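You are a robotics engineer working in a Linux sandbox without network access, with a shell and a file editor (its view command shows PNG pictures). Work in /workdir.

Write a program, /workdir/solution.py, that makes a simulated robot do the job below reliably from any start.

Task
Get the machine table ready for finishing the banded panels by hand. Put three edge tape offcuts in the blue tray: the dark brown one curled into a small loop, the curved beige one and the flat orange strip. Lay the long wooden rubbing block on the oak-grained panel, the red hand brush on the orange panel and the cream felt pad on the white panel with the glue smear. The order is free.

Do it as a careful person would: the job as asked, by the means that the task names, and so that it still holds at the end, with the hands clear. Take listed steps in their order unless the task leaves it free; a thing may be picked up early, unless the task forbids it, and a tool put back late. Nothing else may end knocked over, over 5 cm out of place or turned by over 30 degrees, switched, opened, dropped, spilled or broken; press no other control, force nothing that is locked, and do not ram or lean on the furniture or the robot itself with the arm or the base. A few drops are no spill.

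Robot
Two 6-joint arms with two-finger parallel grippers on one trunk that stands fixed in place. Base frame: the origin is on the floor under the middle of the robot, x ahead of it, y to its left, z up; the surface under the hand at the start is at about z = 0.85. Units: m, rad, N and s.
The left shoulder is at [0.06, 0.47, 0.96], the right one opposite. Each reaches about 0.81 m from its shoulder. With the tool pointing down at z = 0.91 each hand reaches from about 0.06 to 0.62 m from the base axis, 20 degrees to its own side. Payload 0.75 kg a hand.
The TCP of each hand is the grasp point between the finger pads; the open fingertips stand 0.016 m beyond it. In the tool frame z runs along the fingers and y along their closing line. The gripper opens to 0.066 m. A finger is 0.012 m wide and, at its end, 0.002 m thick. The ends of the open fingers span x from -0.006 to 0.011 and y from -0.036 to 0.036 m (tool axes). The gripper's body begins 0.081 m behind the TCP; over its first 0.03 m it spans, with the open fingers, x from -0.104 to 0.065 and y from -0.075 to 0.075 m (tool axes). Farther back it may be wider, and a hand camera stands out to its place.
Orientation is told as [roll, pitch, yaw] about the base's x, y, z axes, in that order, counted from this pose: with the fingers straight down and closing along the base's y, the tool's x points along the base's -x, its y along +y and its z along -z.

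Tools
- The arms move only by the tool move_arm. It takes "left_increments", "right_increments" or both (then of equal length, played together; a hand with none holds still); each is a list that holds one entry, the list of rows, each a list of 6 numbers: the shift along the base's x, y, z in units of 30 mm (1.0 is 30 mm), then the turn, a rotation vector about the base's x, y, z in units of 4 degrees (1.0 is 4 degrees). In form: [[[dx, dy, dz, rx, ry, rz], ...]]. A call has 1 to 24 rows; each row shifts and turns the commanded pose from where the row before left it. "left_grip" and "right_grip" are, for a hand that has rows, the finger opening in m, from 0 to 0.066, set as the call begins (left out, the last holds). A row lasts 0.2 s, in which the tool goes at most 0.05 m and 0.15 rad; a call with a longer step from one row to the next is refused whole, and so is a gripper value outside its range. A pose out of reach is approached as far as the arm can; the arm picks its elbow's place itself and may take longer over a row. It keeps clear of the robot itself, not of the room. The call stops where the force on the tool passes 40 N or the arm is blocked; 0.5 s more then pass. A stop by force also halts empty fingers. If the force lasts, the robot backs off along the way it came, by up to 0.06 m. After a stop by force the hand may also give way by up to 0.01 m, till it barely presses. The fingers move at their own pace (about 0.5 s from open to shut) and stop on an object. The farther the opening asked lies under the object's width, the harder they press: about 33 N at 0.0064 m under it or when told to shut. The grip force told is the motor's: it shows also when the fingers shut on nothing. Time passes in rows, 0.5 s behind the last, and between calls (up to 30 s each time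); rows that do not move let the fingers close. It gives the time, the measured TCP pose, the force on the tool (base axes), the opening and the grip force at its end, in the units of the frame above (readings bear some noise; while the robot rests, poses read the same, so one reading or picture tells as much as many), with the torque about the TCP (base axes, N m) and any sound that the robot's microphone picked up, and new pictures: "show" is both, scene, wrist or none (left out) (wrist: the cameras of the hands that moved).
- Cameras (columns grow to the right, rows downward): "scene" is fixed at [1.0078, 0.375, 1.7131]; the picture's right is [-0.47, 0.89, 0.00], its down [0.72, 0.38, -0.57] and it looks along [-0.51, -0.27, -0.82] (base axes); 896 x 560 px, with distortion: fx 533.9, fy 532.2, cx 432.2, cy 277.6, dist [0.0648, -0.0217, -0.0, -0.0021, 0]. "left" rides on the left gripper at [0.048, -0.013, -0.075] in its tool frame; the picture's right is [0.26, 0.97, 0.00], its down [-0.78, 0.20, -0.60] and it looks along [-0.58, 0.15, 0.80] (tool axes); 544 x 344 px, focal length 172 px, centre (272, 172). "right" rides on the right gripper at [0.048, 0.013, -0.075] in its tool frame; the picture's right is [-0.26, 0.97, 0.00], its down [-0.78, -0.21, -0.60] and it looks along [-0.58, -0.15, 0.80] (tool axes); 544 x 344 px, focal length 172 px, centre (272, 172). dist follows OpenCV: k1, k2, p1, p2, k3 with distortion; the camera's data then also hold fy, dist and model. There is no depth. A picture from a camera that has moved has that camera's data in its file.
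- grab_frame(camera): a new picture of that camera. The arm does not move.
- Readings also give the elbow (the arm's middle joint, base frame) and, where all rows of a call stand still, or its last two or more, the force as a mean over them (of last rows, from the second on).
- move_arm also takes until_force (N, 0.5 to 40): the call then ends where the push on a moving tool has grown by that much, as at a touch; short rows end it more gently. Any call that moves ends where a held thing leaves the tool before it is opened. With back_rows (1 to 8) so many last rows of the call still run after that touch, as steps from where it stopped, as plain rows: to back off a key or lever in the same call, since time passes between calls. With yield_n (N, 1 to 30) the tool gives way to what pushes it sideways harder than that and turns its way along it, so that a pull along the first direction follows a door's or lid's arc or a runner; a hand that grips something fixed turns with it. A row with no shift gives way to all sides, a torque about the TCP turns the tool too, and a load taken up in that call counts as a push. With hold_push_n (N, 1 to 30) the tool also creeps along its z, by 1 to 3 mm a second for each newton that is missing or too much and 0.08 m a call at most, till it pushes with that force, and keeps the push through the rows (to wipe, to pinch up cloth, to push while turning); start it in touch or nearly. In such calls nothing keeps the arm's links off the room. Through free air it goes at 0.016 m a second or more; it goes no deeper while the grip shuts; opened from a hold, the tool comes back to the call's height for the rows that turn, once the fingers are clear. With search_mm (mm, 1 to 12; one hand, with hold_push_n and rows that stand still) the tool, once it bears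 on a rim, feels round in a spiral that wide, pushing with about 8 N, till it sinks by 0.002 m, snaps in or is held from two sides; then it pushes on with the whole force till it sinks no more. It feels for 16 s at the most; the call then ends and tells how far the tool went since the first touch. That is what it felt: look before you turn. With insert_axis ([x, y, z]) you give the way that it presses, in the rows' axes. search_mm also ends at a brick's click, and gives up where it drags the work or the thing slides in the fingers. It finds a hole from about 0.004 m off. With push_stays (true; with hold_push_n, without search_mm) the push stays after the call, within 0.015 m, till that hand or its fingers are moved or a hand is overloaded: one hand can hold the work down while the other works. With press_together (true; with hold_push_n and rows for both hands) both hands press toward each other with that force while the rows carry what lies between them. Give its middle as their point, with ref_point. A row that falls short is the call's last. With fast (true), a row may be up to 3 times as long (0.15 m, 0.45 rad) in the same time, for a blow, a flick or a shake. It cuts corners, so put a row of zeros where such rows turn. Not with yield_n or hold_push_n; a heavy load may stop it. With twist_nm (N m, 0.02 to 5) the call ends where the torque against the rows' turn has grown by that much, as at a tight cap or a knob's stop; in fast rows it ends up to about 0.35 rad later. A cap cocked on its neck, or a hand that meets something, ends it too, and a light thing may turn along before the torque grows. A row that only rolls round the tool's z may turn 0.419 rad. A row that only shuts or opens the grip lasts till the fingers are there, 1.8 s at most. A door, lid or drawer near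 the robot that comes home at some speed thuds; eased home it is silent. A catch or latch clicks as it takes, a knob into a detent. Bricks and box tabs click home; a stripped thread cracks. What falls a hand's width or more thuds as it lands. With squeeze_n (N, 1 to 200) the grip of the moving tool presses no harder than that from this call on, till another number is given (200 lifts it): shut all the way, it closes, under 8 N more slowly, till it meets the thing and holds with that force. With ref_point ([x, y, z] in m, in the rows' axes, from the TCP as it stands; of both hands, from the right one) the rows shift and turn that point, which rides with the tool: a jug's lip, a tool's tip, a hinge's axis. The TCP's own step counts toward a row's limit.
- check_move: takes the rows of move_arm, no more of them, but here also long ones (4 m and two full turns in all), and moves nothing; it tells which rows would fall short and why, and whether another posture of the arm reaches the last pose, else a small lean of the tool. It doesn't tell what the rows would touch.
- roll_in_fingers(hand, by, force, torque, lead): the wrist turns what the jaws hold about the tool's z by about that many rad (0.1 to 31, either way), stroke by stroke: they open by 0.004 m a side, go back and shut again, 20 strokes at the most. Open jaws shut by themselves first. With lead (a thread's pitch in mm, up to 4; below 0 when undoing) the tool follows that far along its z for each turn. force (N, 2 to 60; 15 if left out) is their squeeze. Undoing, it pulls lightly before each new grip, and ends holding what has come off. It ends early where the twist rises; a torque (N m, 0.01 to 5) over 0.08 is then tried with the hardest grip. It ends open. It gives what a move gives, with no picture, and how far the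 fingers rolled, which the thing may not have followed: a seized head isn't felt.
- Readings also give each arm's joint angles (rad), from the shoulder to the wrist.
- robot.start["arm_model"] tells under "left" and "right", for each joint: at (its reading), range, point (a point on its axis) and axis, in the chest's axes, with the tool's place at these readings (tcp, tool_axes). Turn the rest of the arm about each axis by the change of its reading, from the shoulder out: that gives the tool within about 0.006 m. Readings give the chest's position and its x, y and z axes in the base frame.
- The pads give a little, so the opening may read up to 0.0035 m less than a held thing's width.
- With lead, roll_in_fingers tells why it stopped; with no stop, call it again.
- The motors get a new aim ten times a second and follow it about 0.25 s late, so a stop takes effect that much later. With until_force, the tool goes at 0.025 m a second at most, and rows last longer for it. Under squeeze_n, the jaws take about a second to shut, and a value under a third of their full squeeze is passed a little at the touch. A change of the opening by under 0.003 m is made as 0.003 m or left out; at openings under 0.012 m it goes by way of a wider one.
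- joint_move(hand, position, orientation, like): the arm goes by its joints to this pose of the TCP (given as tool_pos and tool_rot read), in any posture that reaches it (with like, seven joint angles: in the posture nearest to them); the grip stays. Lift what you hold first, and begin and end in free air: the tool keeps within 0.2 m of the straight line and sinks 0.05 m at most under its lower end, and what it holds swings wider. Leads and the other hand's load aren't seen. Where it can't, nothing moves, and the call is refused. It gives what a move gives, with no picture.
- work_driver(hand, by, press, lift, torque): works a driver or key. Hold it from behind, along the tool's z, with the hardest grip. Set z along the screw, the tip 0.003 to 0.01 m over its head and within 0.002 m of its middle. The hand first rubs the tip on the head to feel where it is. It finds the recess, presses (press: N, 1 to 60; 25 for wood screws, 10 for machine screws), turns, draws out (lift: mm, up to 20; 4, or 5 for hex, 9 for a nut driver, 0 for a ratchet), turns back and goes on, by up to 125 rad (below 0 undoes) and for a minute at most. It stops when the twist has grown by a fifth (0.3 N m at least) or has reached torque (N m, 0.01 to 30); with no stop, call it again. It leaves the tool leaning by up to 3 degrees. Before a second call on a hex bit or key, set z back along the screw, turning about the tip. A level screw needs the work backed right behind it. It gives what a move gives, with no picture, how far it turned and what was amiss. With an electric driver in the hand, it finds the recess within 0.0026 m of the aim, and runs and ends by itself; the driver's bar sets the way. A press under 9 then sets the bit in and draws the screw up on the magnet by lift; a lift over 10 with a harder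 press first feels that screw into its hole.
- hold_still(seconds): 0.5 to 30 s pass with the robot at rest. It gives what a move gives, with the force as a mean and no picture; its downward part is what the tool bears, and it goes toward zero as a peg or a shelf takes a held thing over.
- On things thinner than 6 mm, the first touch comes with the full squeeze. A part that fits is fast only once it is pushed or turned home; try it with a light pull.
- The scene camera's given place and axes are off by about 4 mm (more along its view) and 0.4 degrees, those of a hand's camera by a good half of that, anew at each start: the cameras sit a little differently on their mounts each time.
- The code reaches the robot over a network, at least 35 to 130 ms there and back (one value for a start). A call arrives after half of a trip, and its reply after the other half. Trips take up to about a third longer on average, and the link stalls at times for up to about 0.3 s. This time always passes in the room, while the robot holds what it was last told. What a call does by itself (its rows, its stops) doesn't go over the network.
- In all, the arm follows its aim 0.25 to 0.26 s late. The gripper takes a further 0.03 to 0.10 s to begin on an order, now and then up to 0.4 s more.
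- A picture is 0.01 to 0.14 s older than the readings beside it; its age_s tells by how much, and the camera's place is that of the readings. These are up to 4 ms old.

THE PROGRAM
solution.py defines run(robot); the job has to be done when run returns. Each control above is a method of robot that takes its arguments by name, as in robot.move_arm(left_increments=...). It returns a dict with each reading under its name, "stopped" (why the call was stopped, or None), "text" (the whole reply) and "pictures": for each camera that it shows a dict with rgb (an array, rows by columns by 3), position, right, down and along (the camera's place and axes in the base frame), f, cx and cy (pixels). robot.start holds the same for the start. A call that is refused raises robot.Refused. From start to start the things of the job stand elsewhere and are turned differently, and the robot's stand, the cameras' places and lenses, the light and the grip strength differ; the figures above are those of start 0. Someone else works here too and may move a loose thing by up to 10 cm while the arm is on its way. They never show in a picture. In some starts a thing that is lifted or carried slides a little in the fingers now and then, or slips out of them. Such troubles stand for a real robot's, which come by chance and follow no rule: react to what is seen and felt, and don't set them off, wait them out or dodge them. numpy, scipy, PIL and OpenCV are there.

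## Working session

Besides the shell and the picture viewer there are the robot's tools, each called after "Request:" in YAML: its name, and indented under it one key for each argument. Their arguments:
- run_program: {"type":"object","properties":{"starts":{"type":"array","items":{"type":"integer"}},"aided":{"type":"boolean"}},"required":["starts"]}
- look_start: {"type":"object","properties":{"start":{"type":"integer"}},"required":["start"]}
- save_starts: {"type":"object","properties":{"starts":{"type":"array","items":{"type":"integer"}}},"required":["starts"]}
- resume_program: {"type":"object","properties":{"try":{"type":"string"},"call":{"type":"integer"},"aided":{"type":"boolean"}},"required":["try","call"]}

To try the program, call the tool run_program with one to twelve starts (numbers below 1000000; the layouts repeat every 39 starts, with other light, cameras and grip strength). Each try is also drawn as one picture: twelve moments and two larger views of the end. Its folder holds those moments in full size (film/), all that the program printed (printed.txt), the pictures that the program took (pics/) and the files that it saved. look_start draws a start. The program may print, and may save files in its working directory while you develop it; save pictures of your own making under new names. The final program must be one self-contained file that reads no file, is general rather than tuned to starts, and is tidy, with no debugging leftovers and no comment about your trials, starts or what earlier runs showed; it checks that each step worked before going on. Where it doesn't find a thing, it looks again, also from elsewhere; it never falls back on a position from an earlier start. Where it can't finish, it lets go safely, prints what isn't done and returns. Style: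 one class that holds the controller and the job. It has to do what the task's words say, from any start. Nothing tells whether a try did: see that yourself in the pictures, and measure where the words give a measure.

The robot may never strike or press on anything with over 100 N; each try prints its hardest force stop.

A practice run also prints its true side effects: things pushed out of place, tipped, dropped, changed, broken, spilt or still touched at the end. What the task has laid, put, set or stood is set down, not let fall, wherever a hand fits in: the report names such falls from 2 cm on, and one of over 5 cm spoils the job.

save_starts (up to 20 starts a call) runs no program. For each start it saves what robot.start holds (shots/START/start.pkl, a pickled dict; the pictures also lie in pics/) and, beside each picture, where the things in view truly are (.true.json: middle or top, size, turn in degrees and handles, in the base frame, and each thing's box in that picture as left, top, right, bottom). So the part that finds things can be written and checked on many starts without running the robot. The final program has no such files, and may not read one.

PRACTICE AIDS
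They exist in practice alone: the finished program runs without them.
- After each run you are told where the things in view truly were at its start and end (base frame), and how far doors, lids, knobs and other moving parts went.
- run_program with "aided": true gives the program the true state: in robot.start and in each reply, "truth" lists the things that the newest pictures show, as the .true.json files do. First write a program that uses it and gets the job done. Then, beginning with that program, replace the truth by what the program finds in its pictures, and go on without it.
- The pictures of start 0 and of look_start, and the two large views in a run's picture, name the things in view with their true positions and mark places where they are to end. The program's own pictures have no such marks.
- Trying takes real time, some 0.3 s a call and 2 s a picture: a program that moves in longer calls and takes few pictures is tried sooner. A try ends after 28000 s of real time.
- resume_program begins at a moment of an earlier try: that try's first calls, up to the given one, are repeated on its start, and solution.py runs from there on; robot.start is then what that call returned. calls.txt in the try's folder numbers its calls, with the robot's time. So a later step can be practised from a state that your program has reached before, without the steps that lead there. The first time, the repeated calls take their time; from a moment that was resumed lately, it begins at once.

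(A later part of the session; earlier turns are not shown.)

Request:
run_program:
  starts: [212,213,214,215,216,217,218,219,220,221,222,223]
  aided: false

```text
start 212: the program ran to its end; ended at 287 s after 178 calls; force stops 0; side effects: none; picture: runs/032_start212/film.png
truly, at the start (base frame, m): curled dark offcut middle [0.328, 0.142, 0.859], turned 158.0 degrees; blue offcut tray middle [0.509, -0.058, 0.872], turned -83.0 degrees; curled tape offcut middle [0.355, -0.022, 0.861], turned -51.0 degrees; wooden rubbing block middle [0.505, -0.243, 0.866], turned -165.0 degrees; oak drawer panel middle [0.684, -0.14, 0.859], turned 90.0 degrees; hand brush middle [0.395, 0.266, 0.889], turned 21.0 degrees; orange shelf panel middle [0.729, 0.195, 0.859], turned 152.0 degrees; hard felt pad middle [0.332, -0.2, 0.862], turned 93.0 degrees; white door panel middle [0.593, -0.415, 0.859], turned 177.0 degrees; tape offcut middle [0.517, -0.174, 0.85], turned 14.0 degrees; tape offcut middle [0.498, -0.069, 0.854], turned -83.0 degrees; tape offcut middle [0.523, -0.057, 0.854], turned -83.0 degrees; tape offcut middle [0.549, -0.066, 0.854], turned -83.0 degrees; part label middle [0.684, -0.14, 0.868], turned 90.0 degrees; tool drawer middle [0.412, -0.247, 0.677], slid to 0.0 (shut 0.0, open 0.34); spares drawer middle [0.412, 0.213, 0.677], slid to 0.0 (shut 0.0, open 0.34)
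truly, at the end (base frame, m): curled dark offcut middle [0.522, -0.009, 0.864], turned 122.0 degrees; blue offcut tray middle [0.509, -0.047, 0.872], turned -83.0 degrees; curled tape offcut middle [0.481, -0.059, 0.866], turned -88.0 degrees; wooden rubbing block middle [0.684, -0.18, 0.884], turned -135.0 degrees; oak drawer panel middle [0.684, -0.14, 0.859], turned 90.0 degrees; hand brush middle [0.731, 0.194, 0.907], turned 152.0 degrees; orange shelf panel middle [0.729, 0.195, 0.859], turned 152.0 degrees; hard felt pad middle [0.591, -0.417, 0.88], turned 41.0 degrees; white door panel middle [0.593, -0.415, 0.859], turned 177.0 degrees; tape offcut middle [0.529, -0.059, 0.855], turned 8.0 degrees; glue pot lid middle [0.67, 0.49, 0.976], turned to -0.0 degrees (shut 0.0, open 105.0); pressure roller middle [0.68, 0.358, 0.884], turned to 0.0 degrees (shut 0.0, open 360.0); ring spanner middle [0.483, 0.723, 0.854], turned -155.0 degrees; shelf label middle [0.677, 0.268, 0.868], turned 152.0 degrees; tool drawer middle [0.412, -0.247, 0.677], slid to 0.0 (shut 0.0, open 0.34); main switch middle [0.273, 0.55, 0.655], turned to 60.0 degrees (shut 0.0, open 60.0)
truly, parts that move: tool drawer slides from 0 (shut) to 340 (open) mm: 0 at the start, 0 to 0 on the way, 0 at the end; spares drawer slides from 0 (shut) to 340 (open) mm: 0 at the start, 0 to 0 on the way, 0 at the end; glue pot lid turns from 0 (shut) to 105 (open) degrees: -0 at the start, -0 to -0 on the way, -0 at the end; pressure roller turns from 0 (shut) to 360 (open) degrees: 0 at the start, 0 to 0 on the way, 0 at the end; main switch turns from 0 (shut) to 60 (open) degrees: 60 at the start, 60 to 60 on the way, 60 at the end; glue roller turns from 0 (shut) to 360 (open) degrees: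 0 at the start, 0 to 0 on the way, 0 at the end
Done: all six things are seen in their places.

start 213: the program ran to its end; ended at 292 s after 183 calls; force stops 0; side effects: none; picture: runs/032_start213/film.png
truly, at the start (base frame, m): curled dark offcut middle [0.311, 0.193, 0.859], turned 2.0 degrees; blue offcut tray middle [0.389, 0.01, 0.872], turned 90.0 degrees; curled tape offcut middle [0.293, 0.067, 0.861], turned -95.0 degrees; wooden rubbing block middle [0.327, -0.218, 0.866], turned 9.0 degrees; oak drawer panel middle [0.559, -0.09, 0.859], turned 90.0 degrees; hand brush middle [0.294, 0.378, 0.889], turned -80.0 degrees; orange shelf panel middle [0.538, 0.23, 0.859], turned 6.0 degrees; hard felt pad middle [0.306, -0.127, 0.862], turned 165.0 degrees; white door panel middle [0.415, -0.363, 0.859], turned 172.0 degrees; tape offcut middle [0.439, -0.151, 0.85], turned 172.0 degrees; tape offcut middle [0.35, 0.023, 0.854], turned 90.0 degrees; tape offcut middle [0.375, 0.011, 0.854], turned 90.0 degrees; tape offcut middle [0.402, 0.019, 0.854], turned 90.0 degrees; part label middle [0.559, -0.09, 0.868], turned 90.0 degrees; tool drawer middle [0.362, -0.197, 0.677], slid to 0.0 (shut 0.0, open 0.34); shelf label middle [0.622, 0.199, 0.868], turned 6.0 degrees
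truly, at the end (base frame, m): curled dark offcut middle [0.415, 0.022, 0.864], turned -95.0 degrees; blue offcut tray middle [0.393, 0.009, 0.872], turned 88.0 degrees; curled tape offcut middle [0.36, 0.017, 0.866], turned -101.0 degrees; wooden rubbing block middle [0.558, -0.122, 0.884], turned 53.0 degrees; oak drawer panel middle [0.559, -0.09, 0.859], turned 90.0 degrees; hand brush middle [0.547, 0.237, 0.907], turned -174.0 degrees; orange shelf panel middle [0.538, 0.23, 0.859], turned 6.0 degrees; hard felt pad middle [0.415, -0.362, 0.88], turned 135.0 degrees; white door panel middle [0.415, -0.363, 0.859], turned 172.0 degrees; tape offcut middle [0.407, -0.002, 0.855], turned 179.0 degrees; glue pot lid middle [0.62, 0.54, 0.976], turned to -0.0 degrees (shut 0.0, open 105.0); pressure roller middle [0.63, 0.408, 0.884], turned to 0.0 degrees (shut 0.0, open 360.0); spares drawer middle [0.362, 0.263, 0.677], slid to 0.0 (shut 0.0, open 0.34); glue roller middle [0.686, 0.422, 0.884], turned to 0.0 degrees (shut 0.0, open 360.0); shelf label middle [0.622, 0.199, 0.868], turned 6.0 degrees; tape offcut middle [0.352, 0.023, 0.854], turned 89.0 degrees
truly, parts that move: tool drawer slides from 0 (shut) to 340 (open) mm: 0 at the start, 0 to 0 on the way, 0 at the end; glue pot lid turns from 0 (shut) to 105 (open) degrees: -0 at the start, -0 to -0 on the way, -0 at the end; pressure roller turns from 0 (shut) to 360 (open) degrees: 0 at the start, 0 to 0 on the way, 0 at the end; spares drawer slides from 0 (shut) to 340 (open) mm: 0 at the start, 0 to 0 on the way, 0 at the end; glue roller turns from 0 (shut) to 360 (open) degrees: 0 at the start, 0 to 0 on the way, 0 at the end
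Done: all six things are seen in their places.

start 214: the program ran to its end; ended at 278 s after 180 calls; force stops 0; side effects: none; picture: runs/032_start214/film.png
truly, at the start (base frame, m): curled dark offcut middle [0.291, 0.166, 0.859], turned 95.0 degrees; blue offcut tray middle [0.385, 0.01, 0.872], turned 90.0 degrees; curled tape offcut middle [0.259, 0.038, 0.861], turned -112.0 degrees; wooden rubbing block middle [0.339, -0.228, 0.866], turned 177.0 degrees; oak drawer panel middle [0.555, -0.09, 0.859], turned 90.0 degrees; hand brush middle [0.359, 0.364, 0.889], turned -119.0 degrees; orange shelf panel middle [0.634, 0.256, 0.859], turned -152.0 degrees; hard felt pad middle [0.261, -0.137, 0.862], turned 26.0 degrees; white door panel middle [0.41, -0.368, 0.859], turned 3.0 degrees; tape offcut middle [0.428, -0.155, 0.85], turned -147.0 degrees; tape offcut middle [0.346, 0.023, 0.854], turned 90.0 degrees; tape offcut middle [0.371, 0.011, 0.854], turned 90.0 degrees; tape offcut middle [0.398, 0.019, 0.854], turned 90.0 degrees; part label middle [0.555, -0.09, 0.868], turned 90.0 degrees; shelf label middle [0.545, 0.253, 0.868], turned -152.0 degrees; tool drawer middle [0.362, -0.197, 0.677], slid to 0.0 (shut 0.0, open 0.34)
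truly, at the end (base frame, m): curled dark offcut middle [0.404, 0.017, 0.865], turned 112.0 degrees; blue offcut tray middle [0.385, 0.01, 0.872], turned 90.0 degrees; curled tape offcut middle [0.345, 0.015, 0.866], turned -101.0 degrees; wooden rubbing block middle [0.556, -0.1, 0.884], turned -127.0 degrees; oak drawer panel middle [0.555, -0.09, 0.859], turned 90.0 degrees; hand brush middle [0.639, 0.264, 0.907], turned -173.0 degrees; orange shelf panel middle [0.634, 0.256, 0.859], turned -152.0 degrees; hard felt pad middle [0.41, -0.368, 0.88], turned -12.0 degrees; white door panel middle [0.41, -0.368, 0.859], turned 3.0 degrees; tape offcut middle [0.403, -0.006, 0.855], turned -179.0 degrees; shelf label middle [0.545, 0.253, 0.868], turned -152.0 degrees; glue pot lid middle [0.62, 0.54, 0.976], turned to -0.0 degrees (shut 0.0, open 105.0); pressure roller middle [0.63, 0.408, 0.884], turned to 0.0 degrees (shut 0.0, open 360.0); glue roller middle [0.686, 0.422, 0.884], turned to 0.0 degrees (shut 0.0, open 360.0); spares drawer middle [0.362, 0.263, 0.677], slid to 0.0 (shut 0.0, open 0.34); ring spanner middle [0.433, 0.773, 0.854], turned -155.0 degrees
truly, parts that move: tool drawer slides from 0 (shut) to 340 (open) mm: 0 at the start, 0 to 0 on the way, 0 at the end; glue pot lid turns from 0 (shut) to 105 (open) degrees: -0 at the start, -0 to -0 on the way, -0 at the end; pressure roller turns from 0 (shut) to 360 (open) degrees: 0 at the start, 0 to 0 on the way, 0 at the end; spares drawer slides from 0 (shut) to 340 (open) mm: 0 at the start, 0 to 0 on the way, 0 at the end; glue roller turns from 0 (shut) to 360 (open) degrees: 0 at the start, 0 to 0 on the way, 0 at the end
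Done: all six things are seen in their places.

start 215: the program ran to its end; ended at 277 s after 186 calls; force stops 0; side effects: none; picture: runs/032_start215/film.png
truly, at the start (base frame, m): curled dark offcut middle [0.322, 0.101, 0.859], turned -112.0 degrees; blue offcut tray middle [0.459, -0.032, 0.872], turned -2.0 degrees; curled tape offcut middle [0.28, -0.036, 0.861], turned 56.0 degrees; wooden rubbing block middle [0.458, -0.242, 0.866], turned -14.0 degrees; oak drawer panel middle [0.659, -0.14, 0.859], turned 90.0 degrees; hand brush middle [0.364, 0.264, 0.889], turned 19.0 degrees; orange shelf panel middle [0.683, 0.212, 0.859], turned -2.0 degrees; hard felt pad middle [0.294, -0.211, 0.862], turned -62.0 degrees; white door panel middle [0.502, -0.415, 0.859], turned -168.0 degrees; tape offcut middle [0.446, -0.173, 0.85], turned -171.0 degrees; tape offcut middle [0.461, -0.018, 0.854], turned -2.0 degrees; tape offcut middle [0.473, 0.007, 0.854], turned -2.0 degrees; tape offcut middle [0.468, -0.045, 0.854], turned -2.0 degrees; part label middle [0.659, -0.14, 0.868], turned 90.0 degrees; tool drawer middle [0.362, -0.247, 0.677], slid to 0.0 (shut 0.0, open 0.34)
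truly, at the end (base frame, m): curled dark offcut middle [0.451, -0.02, 0.865], turned -162.0 degrees; blue offcut tray middle [0.459, -0.032, 0.872], turned -2.0 degrees; curled tape offcut middle [0.448, -0.073, 0.865], turned -13.0 degrees; wooden rubbing block middle [0.66, -0.159, 0.884], turned 53.0 degrees; oak drawer panel middle [0.659, -0.14, 0.859], turned 90.0 degrees; hand brush middle [0.694, 0.208, 0.907], turned 155.0 degrees; orange shelf panel middle [0.683, 0.212, 0.859], turned -2.0 degrees; hard felt pad middle [0.501, -0.415, 0.88], turned -48.0 degrees; white door panel middle [0.502, -0.415, 0.859], turned -168.0 degrees; tape offcut middle [0.475, -0.031, 0.855], turned -180.0 degrees; glue pot lid middle [0.62, 0.49, 0.976], turned to -0.0 degrees (shut 0.0, open 105.0); pressure roller middle [0.63, 0.358, 0.884], turned to 0.0 degrees (shut 0.0, open 360.0); ring spanner middle [0.433, 0.723, 0.854], turned -155.0 degrees; glue roller middle [0.686, 0.372, 0.884], turned to 0.0 degrees (shut 0.0, open 360.0); tool drawer middle [0.362, -0.247, 0.677], slid to 0.0 (shut 0.0, open 0.34); spares drawer middle [0.362, 0.213, 0.677], slid to 0.0 (shut 0.0, open 0.34)
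truly, parts that move: tool drawer slides from 0 (shut) to 340 (open) mm: 0 at the start, 0 to 0 on the way, 0 at the end; glue pot lid turns from 0 (shut) to 105 (open) degrees: -0 at the start, -0 to -0 on the way, -0 at the end; pressure roller turns from 0 (shut) to 360 (open) degrees: 0 at the start, 0 to 0 on the way, 0 at the end; glue roller turns from 0 (shut) to 360 (open) degrees: 0 at the start, 0 to 0 on the way, 0 at the end; spares drawer slides from 0 (shut) to 340 (open) mm: 0 at the start, 0 to 0 on the way, 0 at the end
Done: all six things are seen in their places.

start 216: the program ran to its end; ended at 325 s after 213 calls; force stops 0; side effects: none; picture: runs/032_start216/film.png
truly, at the start (base frame, m): curled dark offcut middle [0.368, 0.185, 0.859], turned -24.0 degrees; blue offcut tray middle [0.472, -0.04, 0.872], turned 90.0 degrees; curled tape offcut middle [0.303, -0.064, 0.861], turned -133.0 degrees; wooden rubbing block middle [0.388, -0.232, 0.866], turned 172.0 degrees; oak drawer panel middle [0.642, -0.14, 0.859], turned 90.0 degrees; hand brush middle [0.503, 0.304, 0.889], turned -75.0 degrees; orange shelf panel middle [0.765, 0.188, 0.859], turned 6.0 degrees; hard felt pad middle [0.342, -0.16, 0.862], turned 0.0 degrees; white door panel middle [0.519, -0.399, 0.859], turned 14.0 degrees; tape offcut middle [0.476, -0.17, 0.85], turned 14.0 degrees; tape offcut middle [0.433, -0.027, 0.854], turned 90.0 degrees; tape offcut middle [0.458, -0.039, 0.854], turned 90.0 degrees; tape offcut middle [0.485, -0.031, 0.854], turned 90.0 degrees; spares drawer middle [0.362, 0.213, 0.677], slid to 0.0 (shut 0.0, open 0.34); tool drawer middle [0.362, -0.247, 0.677], slid to 0.0 (shut 0.0, open 0.34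); part label middle [0.642, -0.14, 0.868], turned 90.0 degrees
truly, at the end (base frame, m): curled dark offcut middle [0.49, -0.042, 0.865], turned -70.0 degrees; blue offcut tray middle [0.472, -0.04, 0.872], turned 90.0 degrees; curled tape offcut middle [0.435, -0.05, 0.866], turned -106.0 degrees; wooden rubbing block middle [0.643, -0.162, 0.884], turned 52.0 degrees; oak drawer panel middle [0.642, -0.14, 0.859], turned 90.0 degrees; hand brush middle [0.659, 0.21, 0.907], turned -39.0 degrees; orange shelf panel middle [0.765, 0.188, 0.859], turned 6.0 degrees; hard felt pad middle [0.52, -0.401, 0.88], turned -39.0 degrees; white door panel middle [0.519, -0.399, 0.859], turned 14.0 degrees; tape offcut middle [0.487, -0.063, 0.855], turned 0.0 degrees; glue pot lid middle [0.62, 0.49, 0.976], turned to -0.0 degrees (shut 0.0, open 105.0); pressure roller middle [0.63, 0.358, 0.884], turned to 0.0 degrees (shut 0.0, open 360.0); ring spanner middle [0.433, 0.723, 0.854], turned -155.0 degrees; tool drawer middle [0.362, -0.247, 0.677], slid to 0.0 (shut 0.0, open 0.34); glue roller middle [0.686, 0.372, 0.884], turned to 0.0 degrees (shut 0.0, open 360.0); tape offcut middle [0.456, -0.044, 0.854], turned 90.0 degrees
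truly, parts that move: spares drawer slides from 0 (shut) to 340 (open) mm: 0 at the start, 0 to 0 on the way, 0 at the end; tool drawer slides from 0 (shut) to 340 (open) mm: 0 at the start, 0 to 0 on the way, 0 at the end; glue pot lid turns from 0 (shut) to 105 (open) degrees: -0 at the start, -0 to -0 on the way, -0 at the end; pressure roller turns from 0 (shut) to 360 (open) degrees: 0 at the start, 0 to 0 on the way, 0 at the end; glue roller turns from 0 (shut) to 360 (open) degrees: 0 at the start, 0 to 0 on the way, 0 at the end
Trying again: the loop is not where it was seen.
Done: all six things are seen in their places.

start 217: the program ran to its end; ended at 394 s after 240 calls; force stops 1, the hardest at 56 N; side effects: none; picture: runs/032_start217/film.png
truly, at the start (base frame, m): curled dark offcut middle [0.413, 0.227, 0.859], turned -82.0 degrees; blue offcut tray middle [0.47, 0.01, 0.872], turned 90.0 degrees; curled tape offcut middle [0.31, 0.102, 0.861], turned 69.0 degrees; wooden rubbing block middle [0.43, -0.21, 0.866], turned 0.0 degrees; oak drawer panel middle [0.64, -0.09, 0.859], turned 90.0 degrees; hand brush middle [0.503, 0.394, 0.889], turned -88.0 degrees; orange shelf panel middle [0.75, 0.23, 0.859], turned -146.0 degrees; hard felt pad middle [0.342, -0.121, 0.862], turned -179.0 degrees; white door panel middle [0.48, -0.34, 0.859], turned 0.0 degrees; tape offcut middle [0.502, -0.112, 0.85], turned -154.0 degrees; tape offcut middle [0.431, 0.023, 0.854], turned 90.0 degrees; tape offcut middle [0.456, 0.011, 0.854], turned 90.0 degrees; tape offcut middle [0.483, 0.019, 0.854], turned 90.0 degrees; part label middle [0.64, -0.09, 0.868], turned 90.0 degrees; tool drawer middle [0.412, -0.147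, 0.677], slid to 0.0 (shut 0.0, open 0.34)
truly, at the end (base frame, m): curled dark offcut middle [0.452, 0.029, 0.865], turned -66.0 degrees; blue offcut tray middle [0.469, 0.008, 0.872], turned 90.0 degrees; curled tape offcut middle [0.506, -0.006, 0.866], turned 69.0 degrees; wooden rubbing block middle [0.641, -0.1, 0.885], turned 52.0 degrees; oak drawer panel middle [0.64, -0.09, 0.859], turned 90.0 degrees; hand brush middle [0.741, 0.22, 0.907], turned -177.0 degrees; orange shelf panel middle [0.75, 0.23, 0.859], turned -146.0 degrees; hard felt pad middle [0.48, -0.339, 0.88], turned 150.0 degrees; white door panel middle [0.48, -0.34, 0.859], turned 0.0 degrees; tape offcut middle [0.481, 0.024, 0.855], turned 81.0 degrees; spares drawer middle [0.412, 0.313, 0.677], slid to 0.0 (shut 0.0, open 0.34); glue pot lid middle [0.67, 0.59, 0.976], turned to -0.0 degrees (shut 0.0, open 105.0); pressure roller middle [0.68, 0.458, 0.884], turned to 0.0 degrees (shut 0.0, open 360.0)
truly, parts that move: tool drawer slides from 0 (shut) to 340 (open) mm: 0 at the start, 0 to 0 on the way, 0 at the end; spares drawer slides from 0 (shut) to 340 (open) mm: 0 at the start, 0 to 0 on the way, 0 at the end; glue pot lid turns from 0 (shut) to 105 (open) degrees: -0 at the start, -0 to -0 on the way, -0 at the end; pressure roller turns from 0 (shut) to 360 (open) degrees: 0 at the start, 0 to 0 on the way, 0 at the end; glue roller turns from 0 (shut) to 360 (open) degrees: 0 at the start, 0 to 0 on the way, 0 at the end
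Trying again: stopped in row 1 (right hand): the force on the tool passed its limit at 56 N (the readings are from after the stop); the commanded pose is now the measured one.
Not confirmed: the strip was laid, but is not seen at the end.

start 218: the program ran to its end; ended at 297 s after 192 calls; force stops 0; side effects: none; picture: runs/032_start218/film.png
truly, at the start (base frame, m): curled dark offcut middle [0.352, 0.058, 0.859], turned 26.0 degrees; blue offcut tray middle [0.49, -0.09, 0.872], turned 90.0 degrees; curled tape offcut middle [0.388, -0.06, 0.861], turned -87.0 degrees; wooden rubbing block middle [0.466, -0.305, 0.866], turned 7.0 degrees; oak drawer panel middle [0.66, -0.19, 0.859], turned 90.0 degrees; hand brush middle [0.377, 0.221, 0.889], turned -23.0 degrees; orange shelf panel middle [0.66, 0.11, 0.859], turned 90.0 degrees; hard felt pad middle [0.264, -0.105, 0.862], turned 64.0 degrees; white door panel middle [0.462, -0.434, 0.859], turned 177.0 degrees; tape offcut middle [0.441, -0.236, 0.85], turned -176.0 degrees; tape offcut middle [0.451, -0.077, 0.854], turned 90.0 degrees; tape offcut middle [0.476, -0.089, 0.854], turned 90.0 degrees; tape offcut middle [0.503, -0.081, 0.854], turned 90.0 degrees; part label middle [0.66, -0.19, 0.868], turned 90.0 degrees; spares drawer middle [0.362, 0.163, 0.677], slid to 0.0 (shut 0.0, open 0.34)
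truly, at the end (base frame, m): curled dark offcut middle [0.504, -0.102, 0.865], turned 62.0 degrees; blue offcut tray middle [0.49, -0.09, 0.872], turned 90.0 degrees; curled tape offcut middle [0.459, -0.076, 0.866], turned -101.0 degrees; wooden rubbing block middle [0.661, -0.199, 0.884], turned 52.0 degrees; oak drawer panel middle [0.66, -0.19, 0.859], turned 90.0 degrees; hand brush middle [0.627, 0.178, 0.907], turned -45.0 degrees; orange shelf panel middle [0.66, 0.11, 0.859], turned 90.0 degrees; hard felt pad middle [0.464, -0.435, 0.88], turned 4.0 degrees; white door panel middle [0.462, -0.434, 0.859], turned 177.0 degrees; tape offcut middle [0.508, -0.094, 0.855], turned -180.0 degrees; glue pot lid middle [0.62, 0.44, 0.976], turned to -0.0 degrees (shut 0.0, open 105.0); ring spanner middle [0.433, 0.673, 0.854], turned -155.0 degrees; pressure roller middle [0.63, 0.308, 0.884], turned to 0.0 degrees (shut 0.0, open 360.0); tool drawer middle [0.362, -0.297, 0.677], slid to 0.0 (shut 0.0, open 0.34); tape offcut middle [0.451, -0.077, 0.854], turned 90.0 degrees; tape offcut middle [0.476, -0.089, 0.854], turned 90.0 degrees
truly, parts that move: spares drawer slides from 0 (shut) to 340 (open) mm: 0 at the start, 0 to 0 on the way, 0 at the end; glue pot lid turns from 0 (shut) to 105 (open) degrees: -0 at the start, -0 to -0 on the way, -0 at the end; pressure roller turns from 0 (shut) to 360 (open) degrees: 0 at the start, 0 to 0 on the way, 0 at the end; glue roller turns from 0 (shut) to 360 (open) degrees: 0 at the start, 0 to 0 on the way, 0 at the end; tool drawer slides from 0 (shut) to 340 (open) mm: 0 at the start, 0 to 0 on the way, 0 at the end; main switch turns from 0 (shut) to 60 (open) degrees: 60 at the start, 60 to 60 on the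 way, 60 at the end
Done: all six things are seen in their places.

start 219: the program ran to its end; ended at 341 s after 221 calls; force stops 0; side effects: none; picture: runs/032_start219/film.png
truly, at the start (base frame, m): curled dark offcut middle [0.322, 0.192, 0.859], turned 165.0 degrees; blue offcut tray middle [0.42, -0.028, 0.872], turned 90.0 degrees; curled tape offcut middle [0.28, 0.037, 0.861], turned 102.0 degrees; wooden rubbing block middle [0.318, -0.217, 0.866], turned 174.0 degrees; oak drawer panel middle [0.59, -0.128, 0.859], turned 90.0 degrees; hand brush middle [0.452, 0.261, 0.889], turned 86.0 degrees; orange shelf panel middle [0.711, 0.17, 0.859], turned -156.0 degrees; hard felt pad middle [0.254, -0.125, 0.862], turned -108.0 degrees; white door panel middle [0.394, -0.38, 0.859], turned 2.0 degrees; tape offcut middle [0.33, -0.08, 0.85], turned 83.0 degrees; tape offcut middle [0.381, -0.015, 0.854], turned 90.0 degrees; tape offcut middle [0.406, -0.027, 0.854], turned 90.0 degrees; tape offcut middle [0.433, -0.019, 0.854], turned 90.0 degrees; part label middle [0.59, -0.128, 0.868], turned 90.0 degrees; tool drawer middle [0.362, -0.197, 0.677], slid to 0.0 (shut 0.0, open 0.34); shelf label middle [0.622, 0.175, 0.868], turned -156.0 degrees
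truly, at the end (base frame, m): curled dark offcut middle [0.408, 0.002, 0.864], turned 110.0 degrees; blue offcut tray middle [0.423, -0.032, 0.872], turned 88.0 degrees; curled tape offcut middle [0.463, -0.033, 0.866], turned 67.0 degrees; wooden rubbing block middle [0.582, -0.139, 0.884], turned 68.0 degrees; oak drawer panel middle [0.59, -0.128, 0.859], turned 90.0 degrees; hand brush middle [0.705, 0.155, 0.907], turned 174.0 degrees; orange shelf panel middle [0.711, 0.17, 0.859], turned -156.0 degrees; hard felt pad middle [0.394, -0.38, 0.88], turned -155.0 degrees; white door panel middle [0.394, -0.38, 0.859], turned 2.0 degrees; tape offcut middle [0.441, -0.056, 0.855], turned 171.0 degrees; glue pot lid middle [0.62, 0.54, 0.976], turned to -0.0 degrees (shut 0.0, open 105.0); pressure roller middle [0.63, 0.408, 0.884], turned to 0.0 degrees (shut 0.0, open 360.0); spares drawer middle [0.362, 0.263, 0.677], slid to 0.0 (shut 0.0, open 0.34); glue roller middle [0.686, 0.422, 0.884], turned to 0.0 degrees (shut 0.0, open 360.0); shelf label middle [0.622, 0.175, 0.868], turned -156.0 degrees; tape offcut middle [0.408, -0.032, 0.854], turned 88.0 degrees
truly, parts that move: tool drawer slides from 0 (shut) to 340 (open) mm: 0 at the start, 0 to 0 on the way, 0 at the end; glue pot lid turns from 0 (shut) to 105 (open) degrees: -0 at the start, -0 to -0 on the way, -0 at the end; pressure roller turns from 0 (shut) to 360 (open) degrees: 0 at the start, 0 to 0 on the way, 0 at the end; spares drawer slides from 0 (shut) to 340 (open) mm: 0 at the start, 0 to 0 on the way, 0 at the end; glue roller turns from 0 (shut) to 360 (open) degrees: 0 at the start, 0 to 0 on the way, 0 at the end
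Trying again: the brush has shifted in the fingers.
Trying again: the curve has moved.
Done: all six things are seen in their places.

start 220: the program ran to its end; ended at 274 s after 189 calls; force stops 1, the hardest at 40 N; side effects: none; picture: runs/032_start220/film.png
truly, at the start (base frame, m): curled dark offcut middle [0.482, 0.064, 0.859], turned 60.0 degrees; blue offcut tray middle [0.463, -0.099, 0.872], turned 173.0 degrees; curled tape offcut middle [0.29, -0.103, 0.861], turned -130.0 degrees; wooden rubbing block middle [0.342, -0.355, 0.866], turned 82.0 degrees; oak drawer panel middle [0.692, -0.19, 0.859], turned 90.0 degrees; hand brush middle [0.399, 0.216, 0.889], turned 6.0 degrees; orange shelf panel middle [0.729, 0.173, 0.859], turned -1.0 degrees; hard felt pad middle [0.432, -0.258, 0.862], turned 176.0 degrees; white door panel middle [0.583, -0.452, 0.859], turned 166.0 degrees; tape offcut middle [0.557, -0.284, 0.85], turned -179.0 degrees; tape offcut middle [0.446, -0.136, 0.854], turned 173.0 degrees; tape offcut middle [0.46, -0.113, 0.854], turned 173.0 degrees; tape offcut middle [0.455, -0.085, 0.854], turned 173.0 degrees; part label middle [0.692, -0.19, 0.868], turned 90.0 degrees; tool drawer middle [0.362, -0.297, 0.677], slid to 0.0 (shut 0.0, open 0.34); spares drawer middle [0.362, 0.163, 0.677], slid to 0.0 (shut 0.0, open 0.34)
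truly, at the end (base frame, m): curled dark offcut middle [0.481, -0.108, 0.865], turned -5.0 degrees; blue offcut tray middle [0.463, -0.099, 0.872], turned 173.0 degrees; curled tape offcut middle [0.457, -0.057, 0.865], turned 164.0 degrees; wooden rubbing block middle [0.693, -0.189, 0.884], turned 53.0 degrees; oak drawer panel middle [0.692, -0.19, 0.859], turned 90.0 degrees; hand brush middle [0.645, 0.2, 0.907], turned -40.0 degrees; orange shelf panel middle [0.729, 0.173, 0.859], turned -1.0 degrees; hard felt pad middle [0.581, -0.451, 0.88], turned 151.0 degrees; white door panel middle [0.583, -0.452, 0.859], turned 166.0 degrees; tape offcut middle [0.472, -0.093, 0.855], turned -179.0 degrees; glue pot lid middle [0.62, 0.44, 0.976], turned to -0.0 degrees (shut 0.0, open 105.0); ring spanner middle [0.433, 0.673, 0.854], turned -155.0 degrees; tape offcut middle [0.446, -0.136, 0.854], turned 173.0 degrees; pressure roller middle [0.63, 0.308, 0.884], turned to 0.0 degrees (shut 0.0, open 360.0); tape offcut middle [0.46, -0.113, 0.854], turned 173.0 degrees; tape offcut middle [0.455, -0.085, 0.854], turned 173.0 degrees
truly, parts that move: tool drawer slides from 0 (shut) to 340 (open) mm: 0 at the start, 0 to 0 on the way, 0 at the end; spares drawer slides from 0 (shut) to 340 (open) mm: 0 at the start, 0 to 0 on the way, 0 at the end; glue pot lid turns from 0 (shut) to 105 (open) degrees: -0 at the start, -0 to -0 on the way, -0 at the end; pressure roller turns from 0 (shut) to 360 (open) degrees: 0 at the start, 0 to 0 on the way, 0 at the end; glue roller turns from 0 (shut) to 360 (open) degrees: 0 at the start, 0 to 0 on the way, 0 at the end; wing screw turns from 0 (shut) to 180 (open) degrees: 0 at the start, 0 to 0 on the way, 0 at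 the end
Trying again: stopped in row 1 (right hand): the force on the tool passed its limit at 40 N (the readings are from after the stop); the commanded pose is now the measured one.
Done: all six things are seen in their places.

start 221: the program ran to its end; ended at 288 s after 183 calls; force stops 0; side effects: none; picture: runs/032_start221/film.png
truly, at the start (base frame, m): curled dark offcut middle [0.273, 0.235, 0.859], turned 86.0 degrees; blue offcut tray middle [0.388, 0.105, 0.872], turned -89.0 degrees; curled tape offcut middle [0.255, 0.007, 0.861], turned -95.0 degrees; wooden rubbing block middle [0.486, -0.19, 0.866], turned -6.0 degrees; oak drawer panel middle [0.659, -0.09, 0.859], turned 90.0 degrees; hand brush middle [0.512, 0.288, 0.889], turned 93.0 degrees; orange shelf panel middle [0.736, 0.211, 0.859], turned 149.0 degrees; hard felt pad middle [0.274, -0.136, 0.862], turned -66.0 degrees; white door panel middle [0.485, -0.374, 0.859], turned 168.0 degrees; tape offcut middle [0.466, -0.125, 0.85], turned 139.0 degrees; tape offcut middle [0.375, 0.096, 0.854], turned -89.0 degrees; tape offcut middle [0.402, 0.104, 0.854], turned -89.0 degrees; tape offcut middle [0.427, 0.093, 0.854], turned -89.0 degrees; tool drawer middle [0.362, -0.197, 0.677], slid to 0.0 (shut 0.0, open 0.34); part label middle [0.659, -0.09, 0.868], turned 90.0 degrees; spares drawer middle [0.362, 0.263, 0.677], slid to 0.0 (shut 0.0, open 0.34)
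truly, at the end (base frame, m): curled dark offcut middle [0.388, 0.132, 0.865], turned 125.0 degrees; blue offcut tray middle [0.388, 0.105, 0.872], turned -89.0 degrees; curled tape offcut middle [0.342, 0.086, 0.865], turned -102.0 degrees; wooden rubbing block middle [0.66, -0.12, 0.884], turned 53.0 degrees; oak drawer panel middle [0.659, -0.09, 0.859], turned 90.0 degrees; hand brush middle [0.645, 0.257, 0.907], turned -3.0 degrees; orange shelf panel middle [0.736, 0.211, 0.859], turned 149.0 degrees; hard felt pad middle [0.484, -0.375, 0.88], turned -50.0 degrees; white door panel middle [0.485, -0.374, 0.859], turned 168.0 degrees; tape offcut middle [0.402, 0.105, 0.855], turned -112.0 degrees; glue pot lid middle [0.62, 0.54, 0.976], turned to -0.0 degrees (shut 0.0, open 105.0); pressure roller middle [0.63, 0.408, 0.884], turned to 0.0 degrees (shut 0.0, open 360.0); tape offcut middle [0.402, 0.104, 0.854], turned -89.0 degrees; tape offcut middle [0.376, 0.096, 0.854], turned -89.0 degrees; tape offcut middle [0.427, 0.093, 0.854], turned -89.0 degrees; emergency stop button middle [0.411, 0.74, 1.3], slid to 0.0 (shut 0.0, open 0.008)
truly, parts that move: tool drawer slides from 0 (shut) to 340 (open) mm: 0 at the start, 0 to 0 on the way, 0 at the end; spares drawer slides from 0 (shut) to 340 (open) mm: 0 at the start, 0 to 0 on the way, 0 at the end; glue pot lid turns from 0 (shut) to 105 (open) degrees: -0 at the start, -0 to -0 on the way, -0 at the end; pressure roller turns from 0 (shut) to 360 (open) degrees: 0 at the start, 0 to 0 on the way, 0 at the end; emergency stop button slides from 0 (shut) to 8 (open) mm: 0 at the start, 0 to 0 on the way, 0 at the end; glue roller turns from 0 (shut) to 360 (open) degrees: 0 at the start, 0 to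 0 on the way, 0 at the end
Done: all six things are seen in their places.

start 222: the program ran to its end; ended at 304 s after 192 calls; force stops 0; side effects: none; picture: runs/032_start222/film.png
truly, at the start (base frame, m): curled dark offcut middle [0.38, 0.16, 0.859], turned -8.0 degrees; blue offcut tray middle [0.482, -0.09, 0.872], turned 90.0 degrees; curled tape offcut middle [0.267, -0.082, 0.861], turned 26.0 degrees; wooden rubbing block middle [0.415, -0.305, 0.866], turned 3.0 degrees; oak drawer panel middle [0.652, -0.19, 0.859], turned 90.0 degrees; hand brush middle [0.479, 0.169, 0.889], turned 94.0 degrees; orange shelf panel middle [0.754, 0.136, 0.859], turned 145.0 degrees; hard felt pad middle [0.374, -0.128, 0.862], turned -86.0 degrees; white door panel middle [0.536, -0.452, 0.859], turned 171.0 degrees; tape offcut middle [0.533, -0.241, 0.85], turned 119.0 degrees; tape offcut middle [0.443, -0.077, 0.854], turned 90.0 degrees; tape offcut middle [0.468, -0.089, 0.854], turned 90.0 degrees; tape offcut middle [0.495, -0.081, 0.854], turned 90.0 degrees; part label middle [0.652, -0.19, 0.868], turned 90.0 degrees; spares drawer middle [0.362, 0.163, 0.677], slid to 0.0 (shut 0.0, open 0.34); tool drawer middle [0.362, -0.297, 0.677], slid to 0.0 (shut 0.0, open 0.34)
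truly, at the end (base frame, m): curled dark offcut middle [0.496, -0.055, 0.864], turned -50.0 degrees; blue offcut tray middle [0.486, -0.089, 0.872], turned 91.0 degrees; curled tape offcut middle [0.445, -0.11, 0.866], turned -106.0 degrees; wooden rubbing block middle [0.653, -0.211, 0.884], turned 52.0 degrees; oak drawer panel middle [0.652, -0.19, 0.859], turned 90.0 degrees; hand brush middle [0.756, 0.133, 0.907], turned 152.0 degrees; orange shelf panel middle [0.754, 0.136, 0.859], turned 145.0 degrees; hard felt pad middle [0.536, -0.452, 0.88], turned -136.0 degrees; white door panel middle [0.536, -0.452, 0.859], turned 171.0 degrees; tape offcut middle [0.503, -0.09, 0.855], turned -180.0 degrees; glue pot lid middle [0.62, 0.44, 0.976], turned to -0.0 degrees (shut 0.0, open 105.0); ring spanner middle [0.433, 0.673, 0.854], turned -155.0 degrees; pressure roller middle [0.63, 0.308, 0.884], turned to 0.0 degrees (shut 0.0, open 360.0); tool drawer middle [0.362, -0.297, 0.677], slid to 0.0 (shut 0.0, open 0.34); tape offcut middle [0.445, -0.077, 0.854], turned 91.0 degrees; tape offcut middle [0.47, -0.089, 0.854], turned 91.0 degrees
truly, parts that move: spares drawer slides from 0 (shut) to 340 (open) mm: 0 at the start, 0 to 0 on the way, 0 at the end; tool drawer slides from 0 (shut) to 340 (open) mm: 0 at the start, 0 to 0 on the way, 0 at the end; glue pot lid turns from 0 (shut) to 105 (open) degrees: -0 at the start, -0 to -0 on the way, -0 at the end; pressure roller turns from 0 (shut) to 360 (open) degrees: 0 at the start, 0 to 0 on the way, 0 at the end; glue roller turns from 0 (shut) to 360 (open) degrees: 0 at the start, 0 to 0 on the way, 0 at the end; wing screw turns from 0 (shut) to 180 (open) degrees: 0 at the start, 0 to 0 on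 the way, 0 at the end
Done: all six things are seen in their places.

start 223: the program ran to its end; ended at 311 s after 183 calls; force stops 0; side effects: none; picture: runs/032_start223/film.png
truly, at the start (base frame, m): curled dark offcut middle [0.303, 0.259, 0.859], turned 51.0 degrees; blue offcut tray middle [0.42, -0.036, 0.872], turned 90.0 degrees; curled tape offcut middle [0.266, -0.072, 0.861], turned 171.0 degrees; wooden rubbing block middle [0.374, -0.261, 0.866], turned 6.0 degrees; oak drawer panel middle [0.59, -0.136, 0.859], turned 90.0 degrees; hand brush middle [0.432, 0.213, 0.889], turned -94.0 degrees; orange shelf panel middle [0.683, 0.241, 0.859], turned -152.0 degrees; hard felt pad middle [0.27, -0.181, 0.862], turned -178.0 degrees; white door panel middle [0.43, -0.386, 0.859], turned 0.0 degrees; tape offcut middle [0.445, -0.181, 0.85], turned 145.0 degrees; tape offcut middle [0.381, -0.023, 0.854], turned 90.0 degrees; tape offcut middle [0.406, -0.035, 0.854], turned 90.0 degrees; tape offcut middle [0.433, -0.027, 0.854], turned 90.0 degrees; part label middle [0.59, -0.136, 0.868], turned 90.0 degrees; tool drawer middle [0.362, -0.197, 0.677], slid to 0.0 (shut 0.0, open 0.34); shelf label middle [0.594, 0.239, 0.868], turned -152.0 degrees
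truly, at the end (base frame, m): curled dark offcut middle [0.437, -0.028, 0.865], turned -61.0 degrees; blue offcut tray middle [0.42, -0.036, 0.872], turned 90.0 degrees; curled tape offcut middle [0.384, -0.036, 0.867], turned -102.0 degrees; wooden rubbing block middle [0.589, -0.157, 0.884], turned -120.0 degrees; oak drawer panel middle [0.59, -0.136, 0.859], turned 90.0 degrees; hand brush middle [0.623, 0.228, 0.907], turned -10.0 degrees; orange shelf panel middle [0.683, 0.241, 0.859], turned -152.0 degrees; hard felt pad middle [0.43, -0.386, 0.88], turned 143.0 degrees; white door panel middle [0.43, -0.386, 0.859], turned 0.0 degrees; tape offcut middle [0.42, -0.05, 0.855], turned -179.0 degrees; glue pot lid middle [0.62, 0.54, 0.976], turned to -0.0 degrees (shut 0.0, open 105.0); pressure roller middle [0.63, 0.408, 0.884], turned to 0.0 degrees (shut 0.0, open 360.0); shelf label middle [0.594, 0.239, 0.868], turned -152.0 degrees; spares drawer middle [0.362, 0.263, 0.677], slid to 0.0 (shut 0.0, open 0.34); glue roller middle [0.686, 0.422, 0.884], turned to 0.0 degrees (shut 0.0, open 360.0); tape offcut middle [0.406, -0.035, 0.854], turned 90.0 degrees
truly, parts that move: tool drawer slides from 0 (shut) to 340 (open) mm: 0 at the start, 0 to 0 on the way, 0 at the end; glue pot lid turns from 0 (shut) to 105 (open) degrees: -0 at the start, -0 to -0 on the way, -0 at the end; pressure roller turns from 0 (shut) to 360 (open) degrees: 0 at the start, 0 to 0 on the way, 0 at the end; spares drawer slides from 0 (shut) to 340 (open) mm: 0 at the start, 0 to 0 on the way, 0 at the end; glue roller turns from 0 (shut) to 360 (open) degrees: 0 at the start, 0 to 0 on the way, 0 at the end
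Done: all six things are seen in their places.
```

View /workdir/runs/032_start217/film.png

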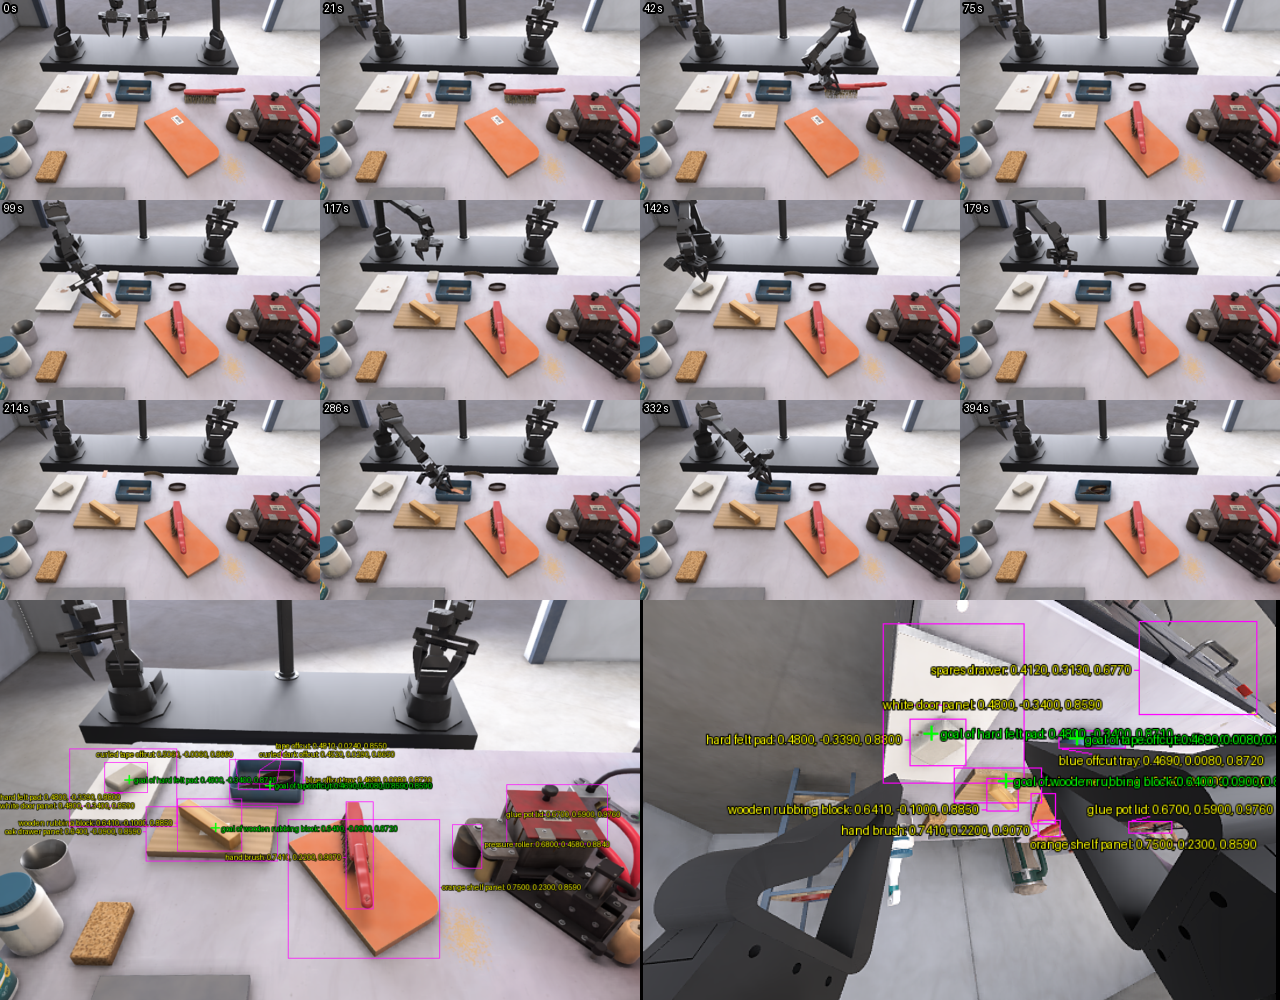

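```bash
cd /workdir && ls runs/032_start217 runs/032_start217/film && grep -n -i "stop" runs/032_start217/calls.txt | head; grep -n -i "stop" runs/032_start220/calls.txt | head; head -5 runs/032_start217/calls.txt | cut -c1-250
```

```text
runs/032_start217:
calls.txt
film
film.png
pics
printed.txt
solution.py

runs/032_start217/film:
00_0s.png
01_21s.png
02_42s.png
03_75s.png
04_99s.png
05_117s.png
06_142s.png
07_179s.png
08_214s.png
09_286s.png
10_332s.png
11_394s.png
1 5.4 s move_arm
2 6.3 s move_arm
3 7.1 s move_arm
4 12.6 s move_arm
5 13.4 s move_arm
```

```bash
cd /workdir && cat runs/032_start217/printed.txt; sed -n 95,175p runs/032_start217/calls.txt | tr '\n' ';'; echo; ls runs/032_start217/pics | tr '\n' ' ' | cut -c1-3000
```

```text
Trying again: stopped in row 1 (right hand): the force on the tool passed its limit at 56 N (the readings are from after the stop); the commanded pose is now the measured one.
Not confirmed: the strip was laid, but is not seen at the end.
95 157.2 s move_arm;96 162.6 s move_arm;97 165.2 s move_arm;98 166.0 s move_arm;99 167.8 s move_arm;100 168.6 s move_arm;101 169.9 s move_arm;102 170.7 s move_arm;103 171.6 s move_arm;104 172.4 s move_arm;105 173.3 s move_arm;106 174.1 s move_arm;107 175.6 s move_arm;108 177.0 s move_arm;109 178.0 s move_arm;110 178.8 s move_arm;111 178.9 s grab_frame;112 185.7 s move_arm;113 189.9 s move_arm;114 190.9 s move_arm;115 191.7 s move_arm;116 194.1 s move_arm;117 194.8 s move_arm;118 195.7 s move_arm;119 197.0 s move_arm;120 197.9 s move_arm;121 198.7 s move_arm;122 200.1 s move_arm;123 202.7 s move_arm;124 208.2 s move_arm;125 209.8 s move_arm;126 210.6 s move_arm;127 210.7 s grab_frame;128 211.8 s move_arm;129 212.9 s move_arm;130 213.6 s grab_frame;131 219.4 s move_arm;132 220.2 s move_arm;133 221.0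 s move_arm;134 223.3 s move_arm;135 224.3 s move_arm;136 225.1 s move_arm;137 226.3 s move_arm;138 227.7 s move_arm;139 229.9 s move_arm;140 230.9 s move_arm;141 231.7 s move_arm;142 232.9 s move_arm;143 233.8 s move_arm;144 234.6 s move_arm;145 235.4 s move_arm;146 236.9 s move_arm;147 238.3 s move_arm;148 239.3 s move_arm;149 240.1 s move_arm;150 240.3 s grab_frame;151 246.8 s move_arm;152 251.8 s move_arm;153 252.6 s move_arm;154 253.4 s move_arm;155 256.0 s move_arm;156 256.8 s move_arm;157 257.6 s move_arm;158 258.7 s move_arm;159 259.5 s move_arm;160 261.3 s move_arm;161 262.5 s move_arm;162 263.3 s move_arm;163 264.6 s move_arm;164 265.4 s move_arm;165 271.6 s move_arm;166 277.0 s move_arm;167 282.2 s move_arm;168 283.0 s move_arm;169 283.8 s move_arm;170 285.3 s move_arm;171 286.1 s move_arm;172 287.0 s move_arm;173 287.8 s move_arm;174 288.9 s move_arm;175 289.7 s move_arm;
000_left.json 000_left.png 000_right.json 000_right.png 000_scene.json 000_scene.png 009_scene.json 009_scene.png 010_left.json 010_left.png 012_right.json 012_right.png 013_scene.json 013_scene.png 018_left.json 018_left.png 020_left.json 020_left.png 027_left.json 027_left.png 033_left.json 033_left.png 037_left.json 037_left.png 048_left.json 048_left.png 049_scene.json 049_scene.png 056_right.json 056_right.png 059_right.json 059_right.png 066_right.json 066_right.png 071_right.json 071_right.png 073_right.json 073_right.png 080_right.json 080_right.png 082_scene.json 082_scene.png 086_right.json 086_right.png 089_right.json 089_right.png 094_right.json 094_right.png 098_right.json 098_right.png 101_right.json 101_right.png 106_right.json 106_right.png 107_scene.json 107_scene.png 110_right.json 110_right.png 113_right.json 113_right.png 121_right.json 121_right.png 123_right.json 123_right.png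 125_right.json 125_right.png 128_right.json 128_right.png 130_right.json 130_right.png 134_right.json 134_right.png 135_scene.json 135_scene.png 140_right.json 140_right.png 143_right.json 143_right.png 153_scene.json 153_scene.png 154_left.json 154_left.png 155_right.json 155_right.png 156_scene.json 156_scene.png 159_right.json 159_right.png 162_right.json 162_right.png 168_right.json 168_right.png 170_right.json 170_right.png 172_right.json 172_right.png 177_right.json 177_right.png 178_scene.json 178_scene.png 182_right.json 182_right.png 186_right.json 186_right.png 191_right.json 191_right.png 193_right.json 193_right.png 199_right.json 199_right.png 204_right.json 204_right.png 210_right.json 210_right.png 211_scene.json 211_scene.png 215_right.json 215_right.png 219_right.json 219_right.png 225_right.json 225_right.png 228_right.json 228_right.png 233_right.json 233_right.png 240_right.json 240_right.png 241_scene.json 241_scene.png 247_left.json 247_left.png 250_left.json 250_left.png 254_left.json 254_left.png 257_left.json 257_left.png 260_left.json 260_left.png 265_left.json 265_left.png 268_scene.json 268_scene.png 269_left.json 269_left.png 270_right.json 270_right.png 273_left.json 273_left.png 
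```

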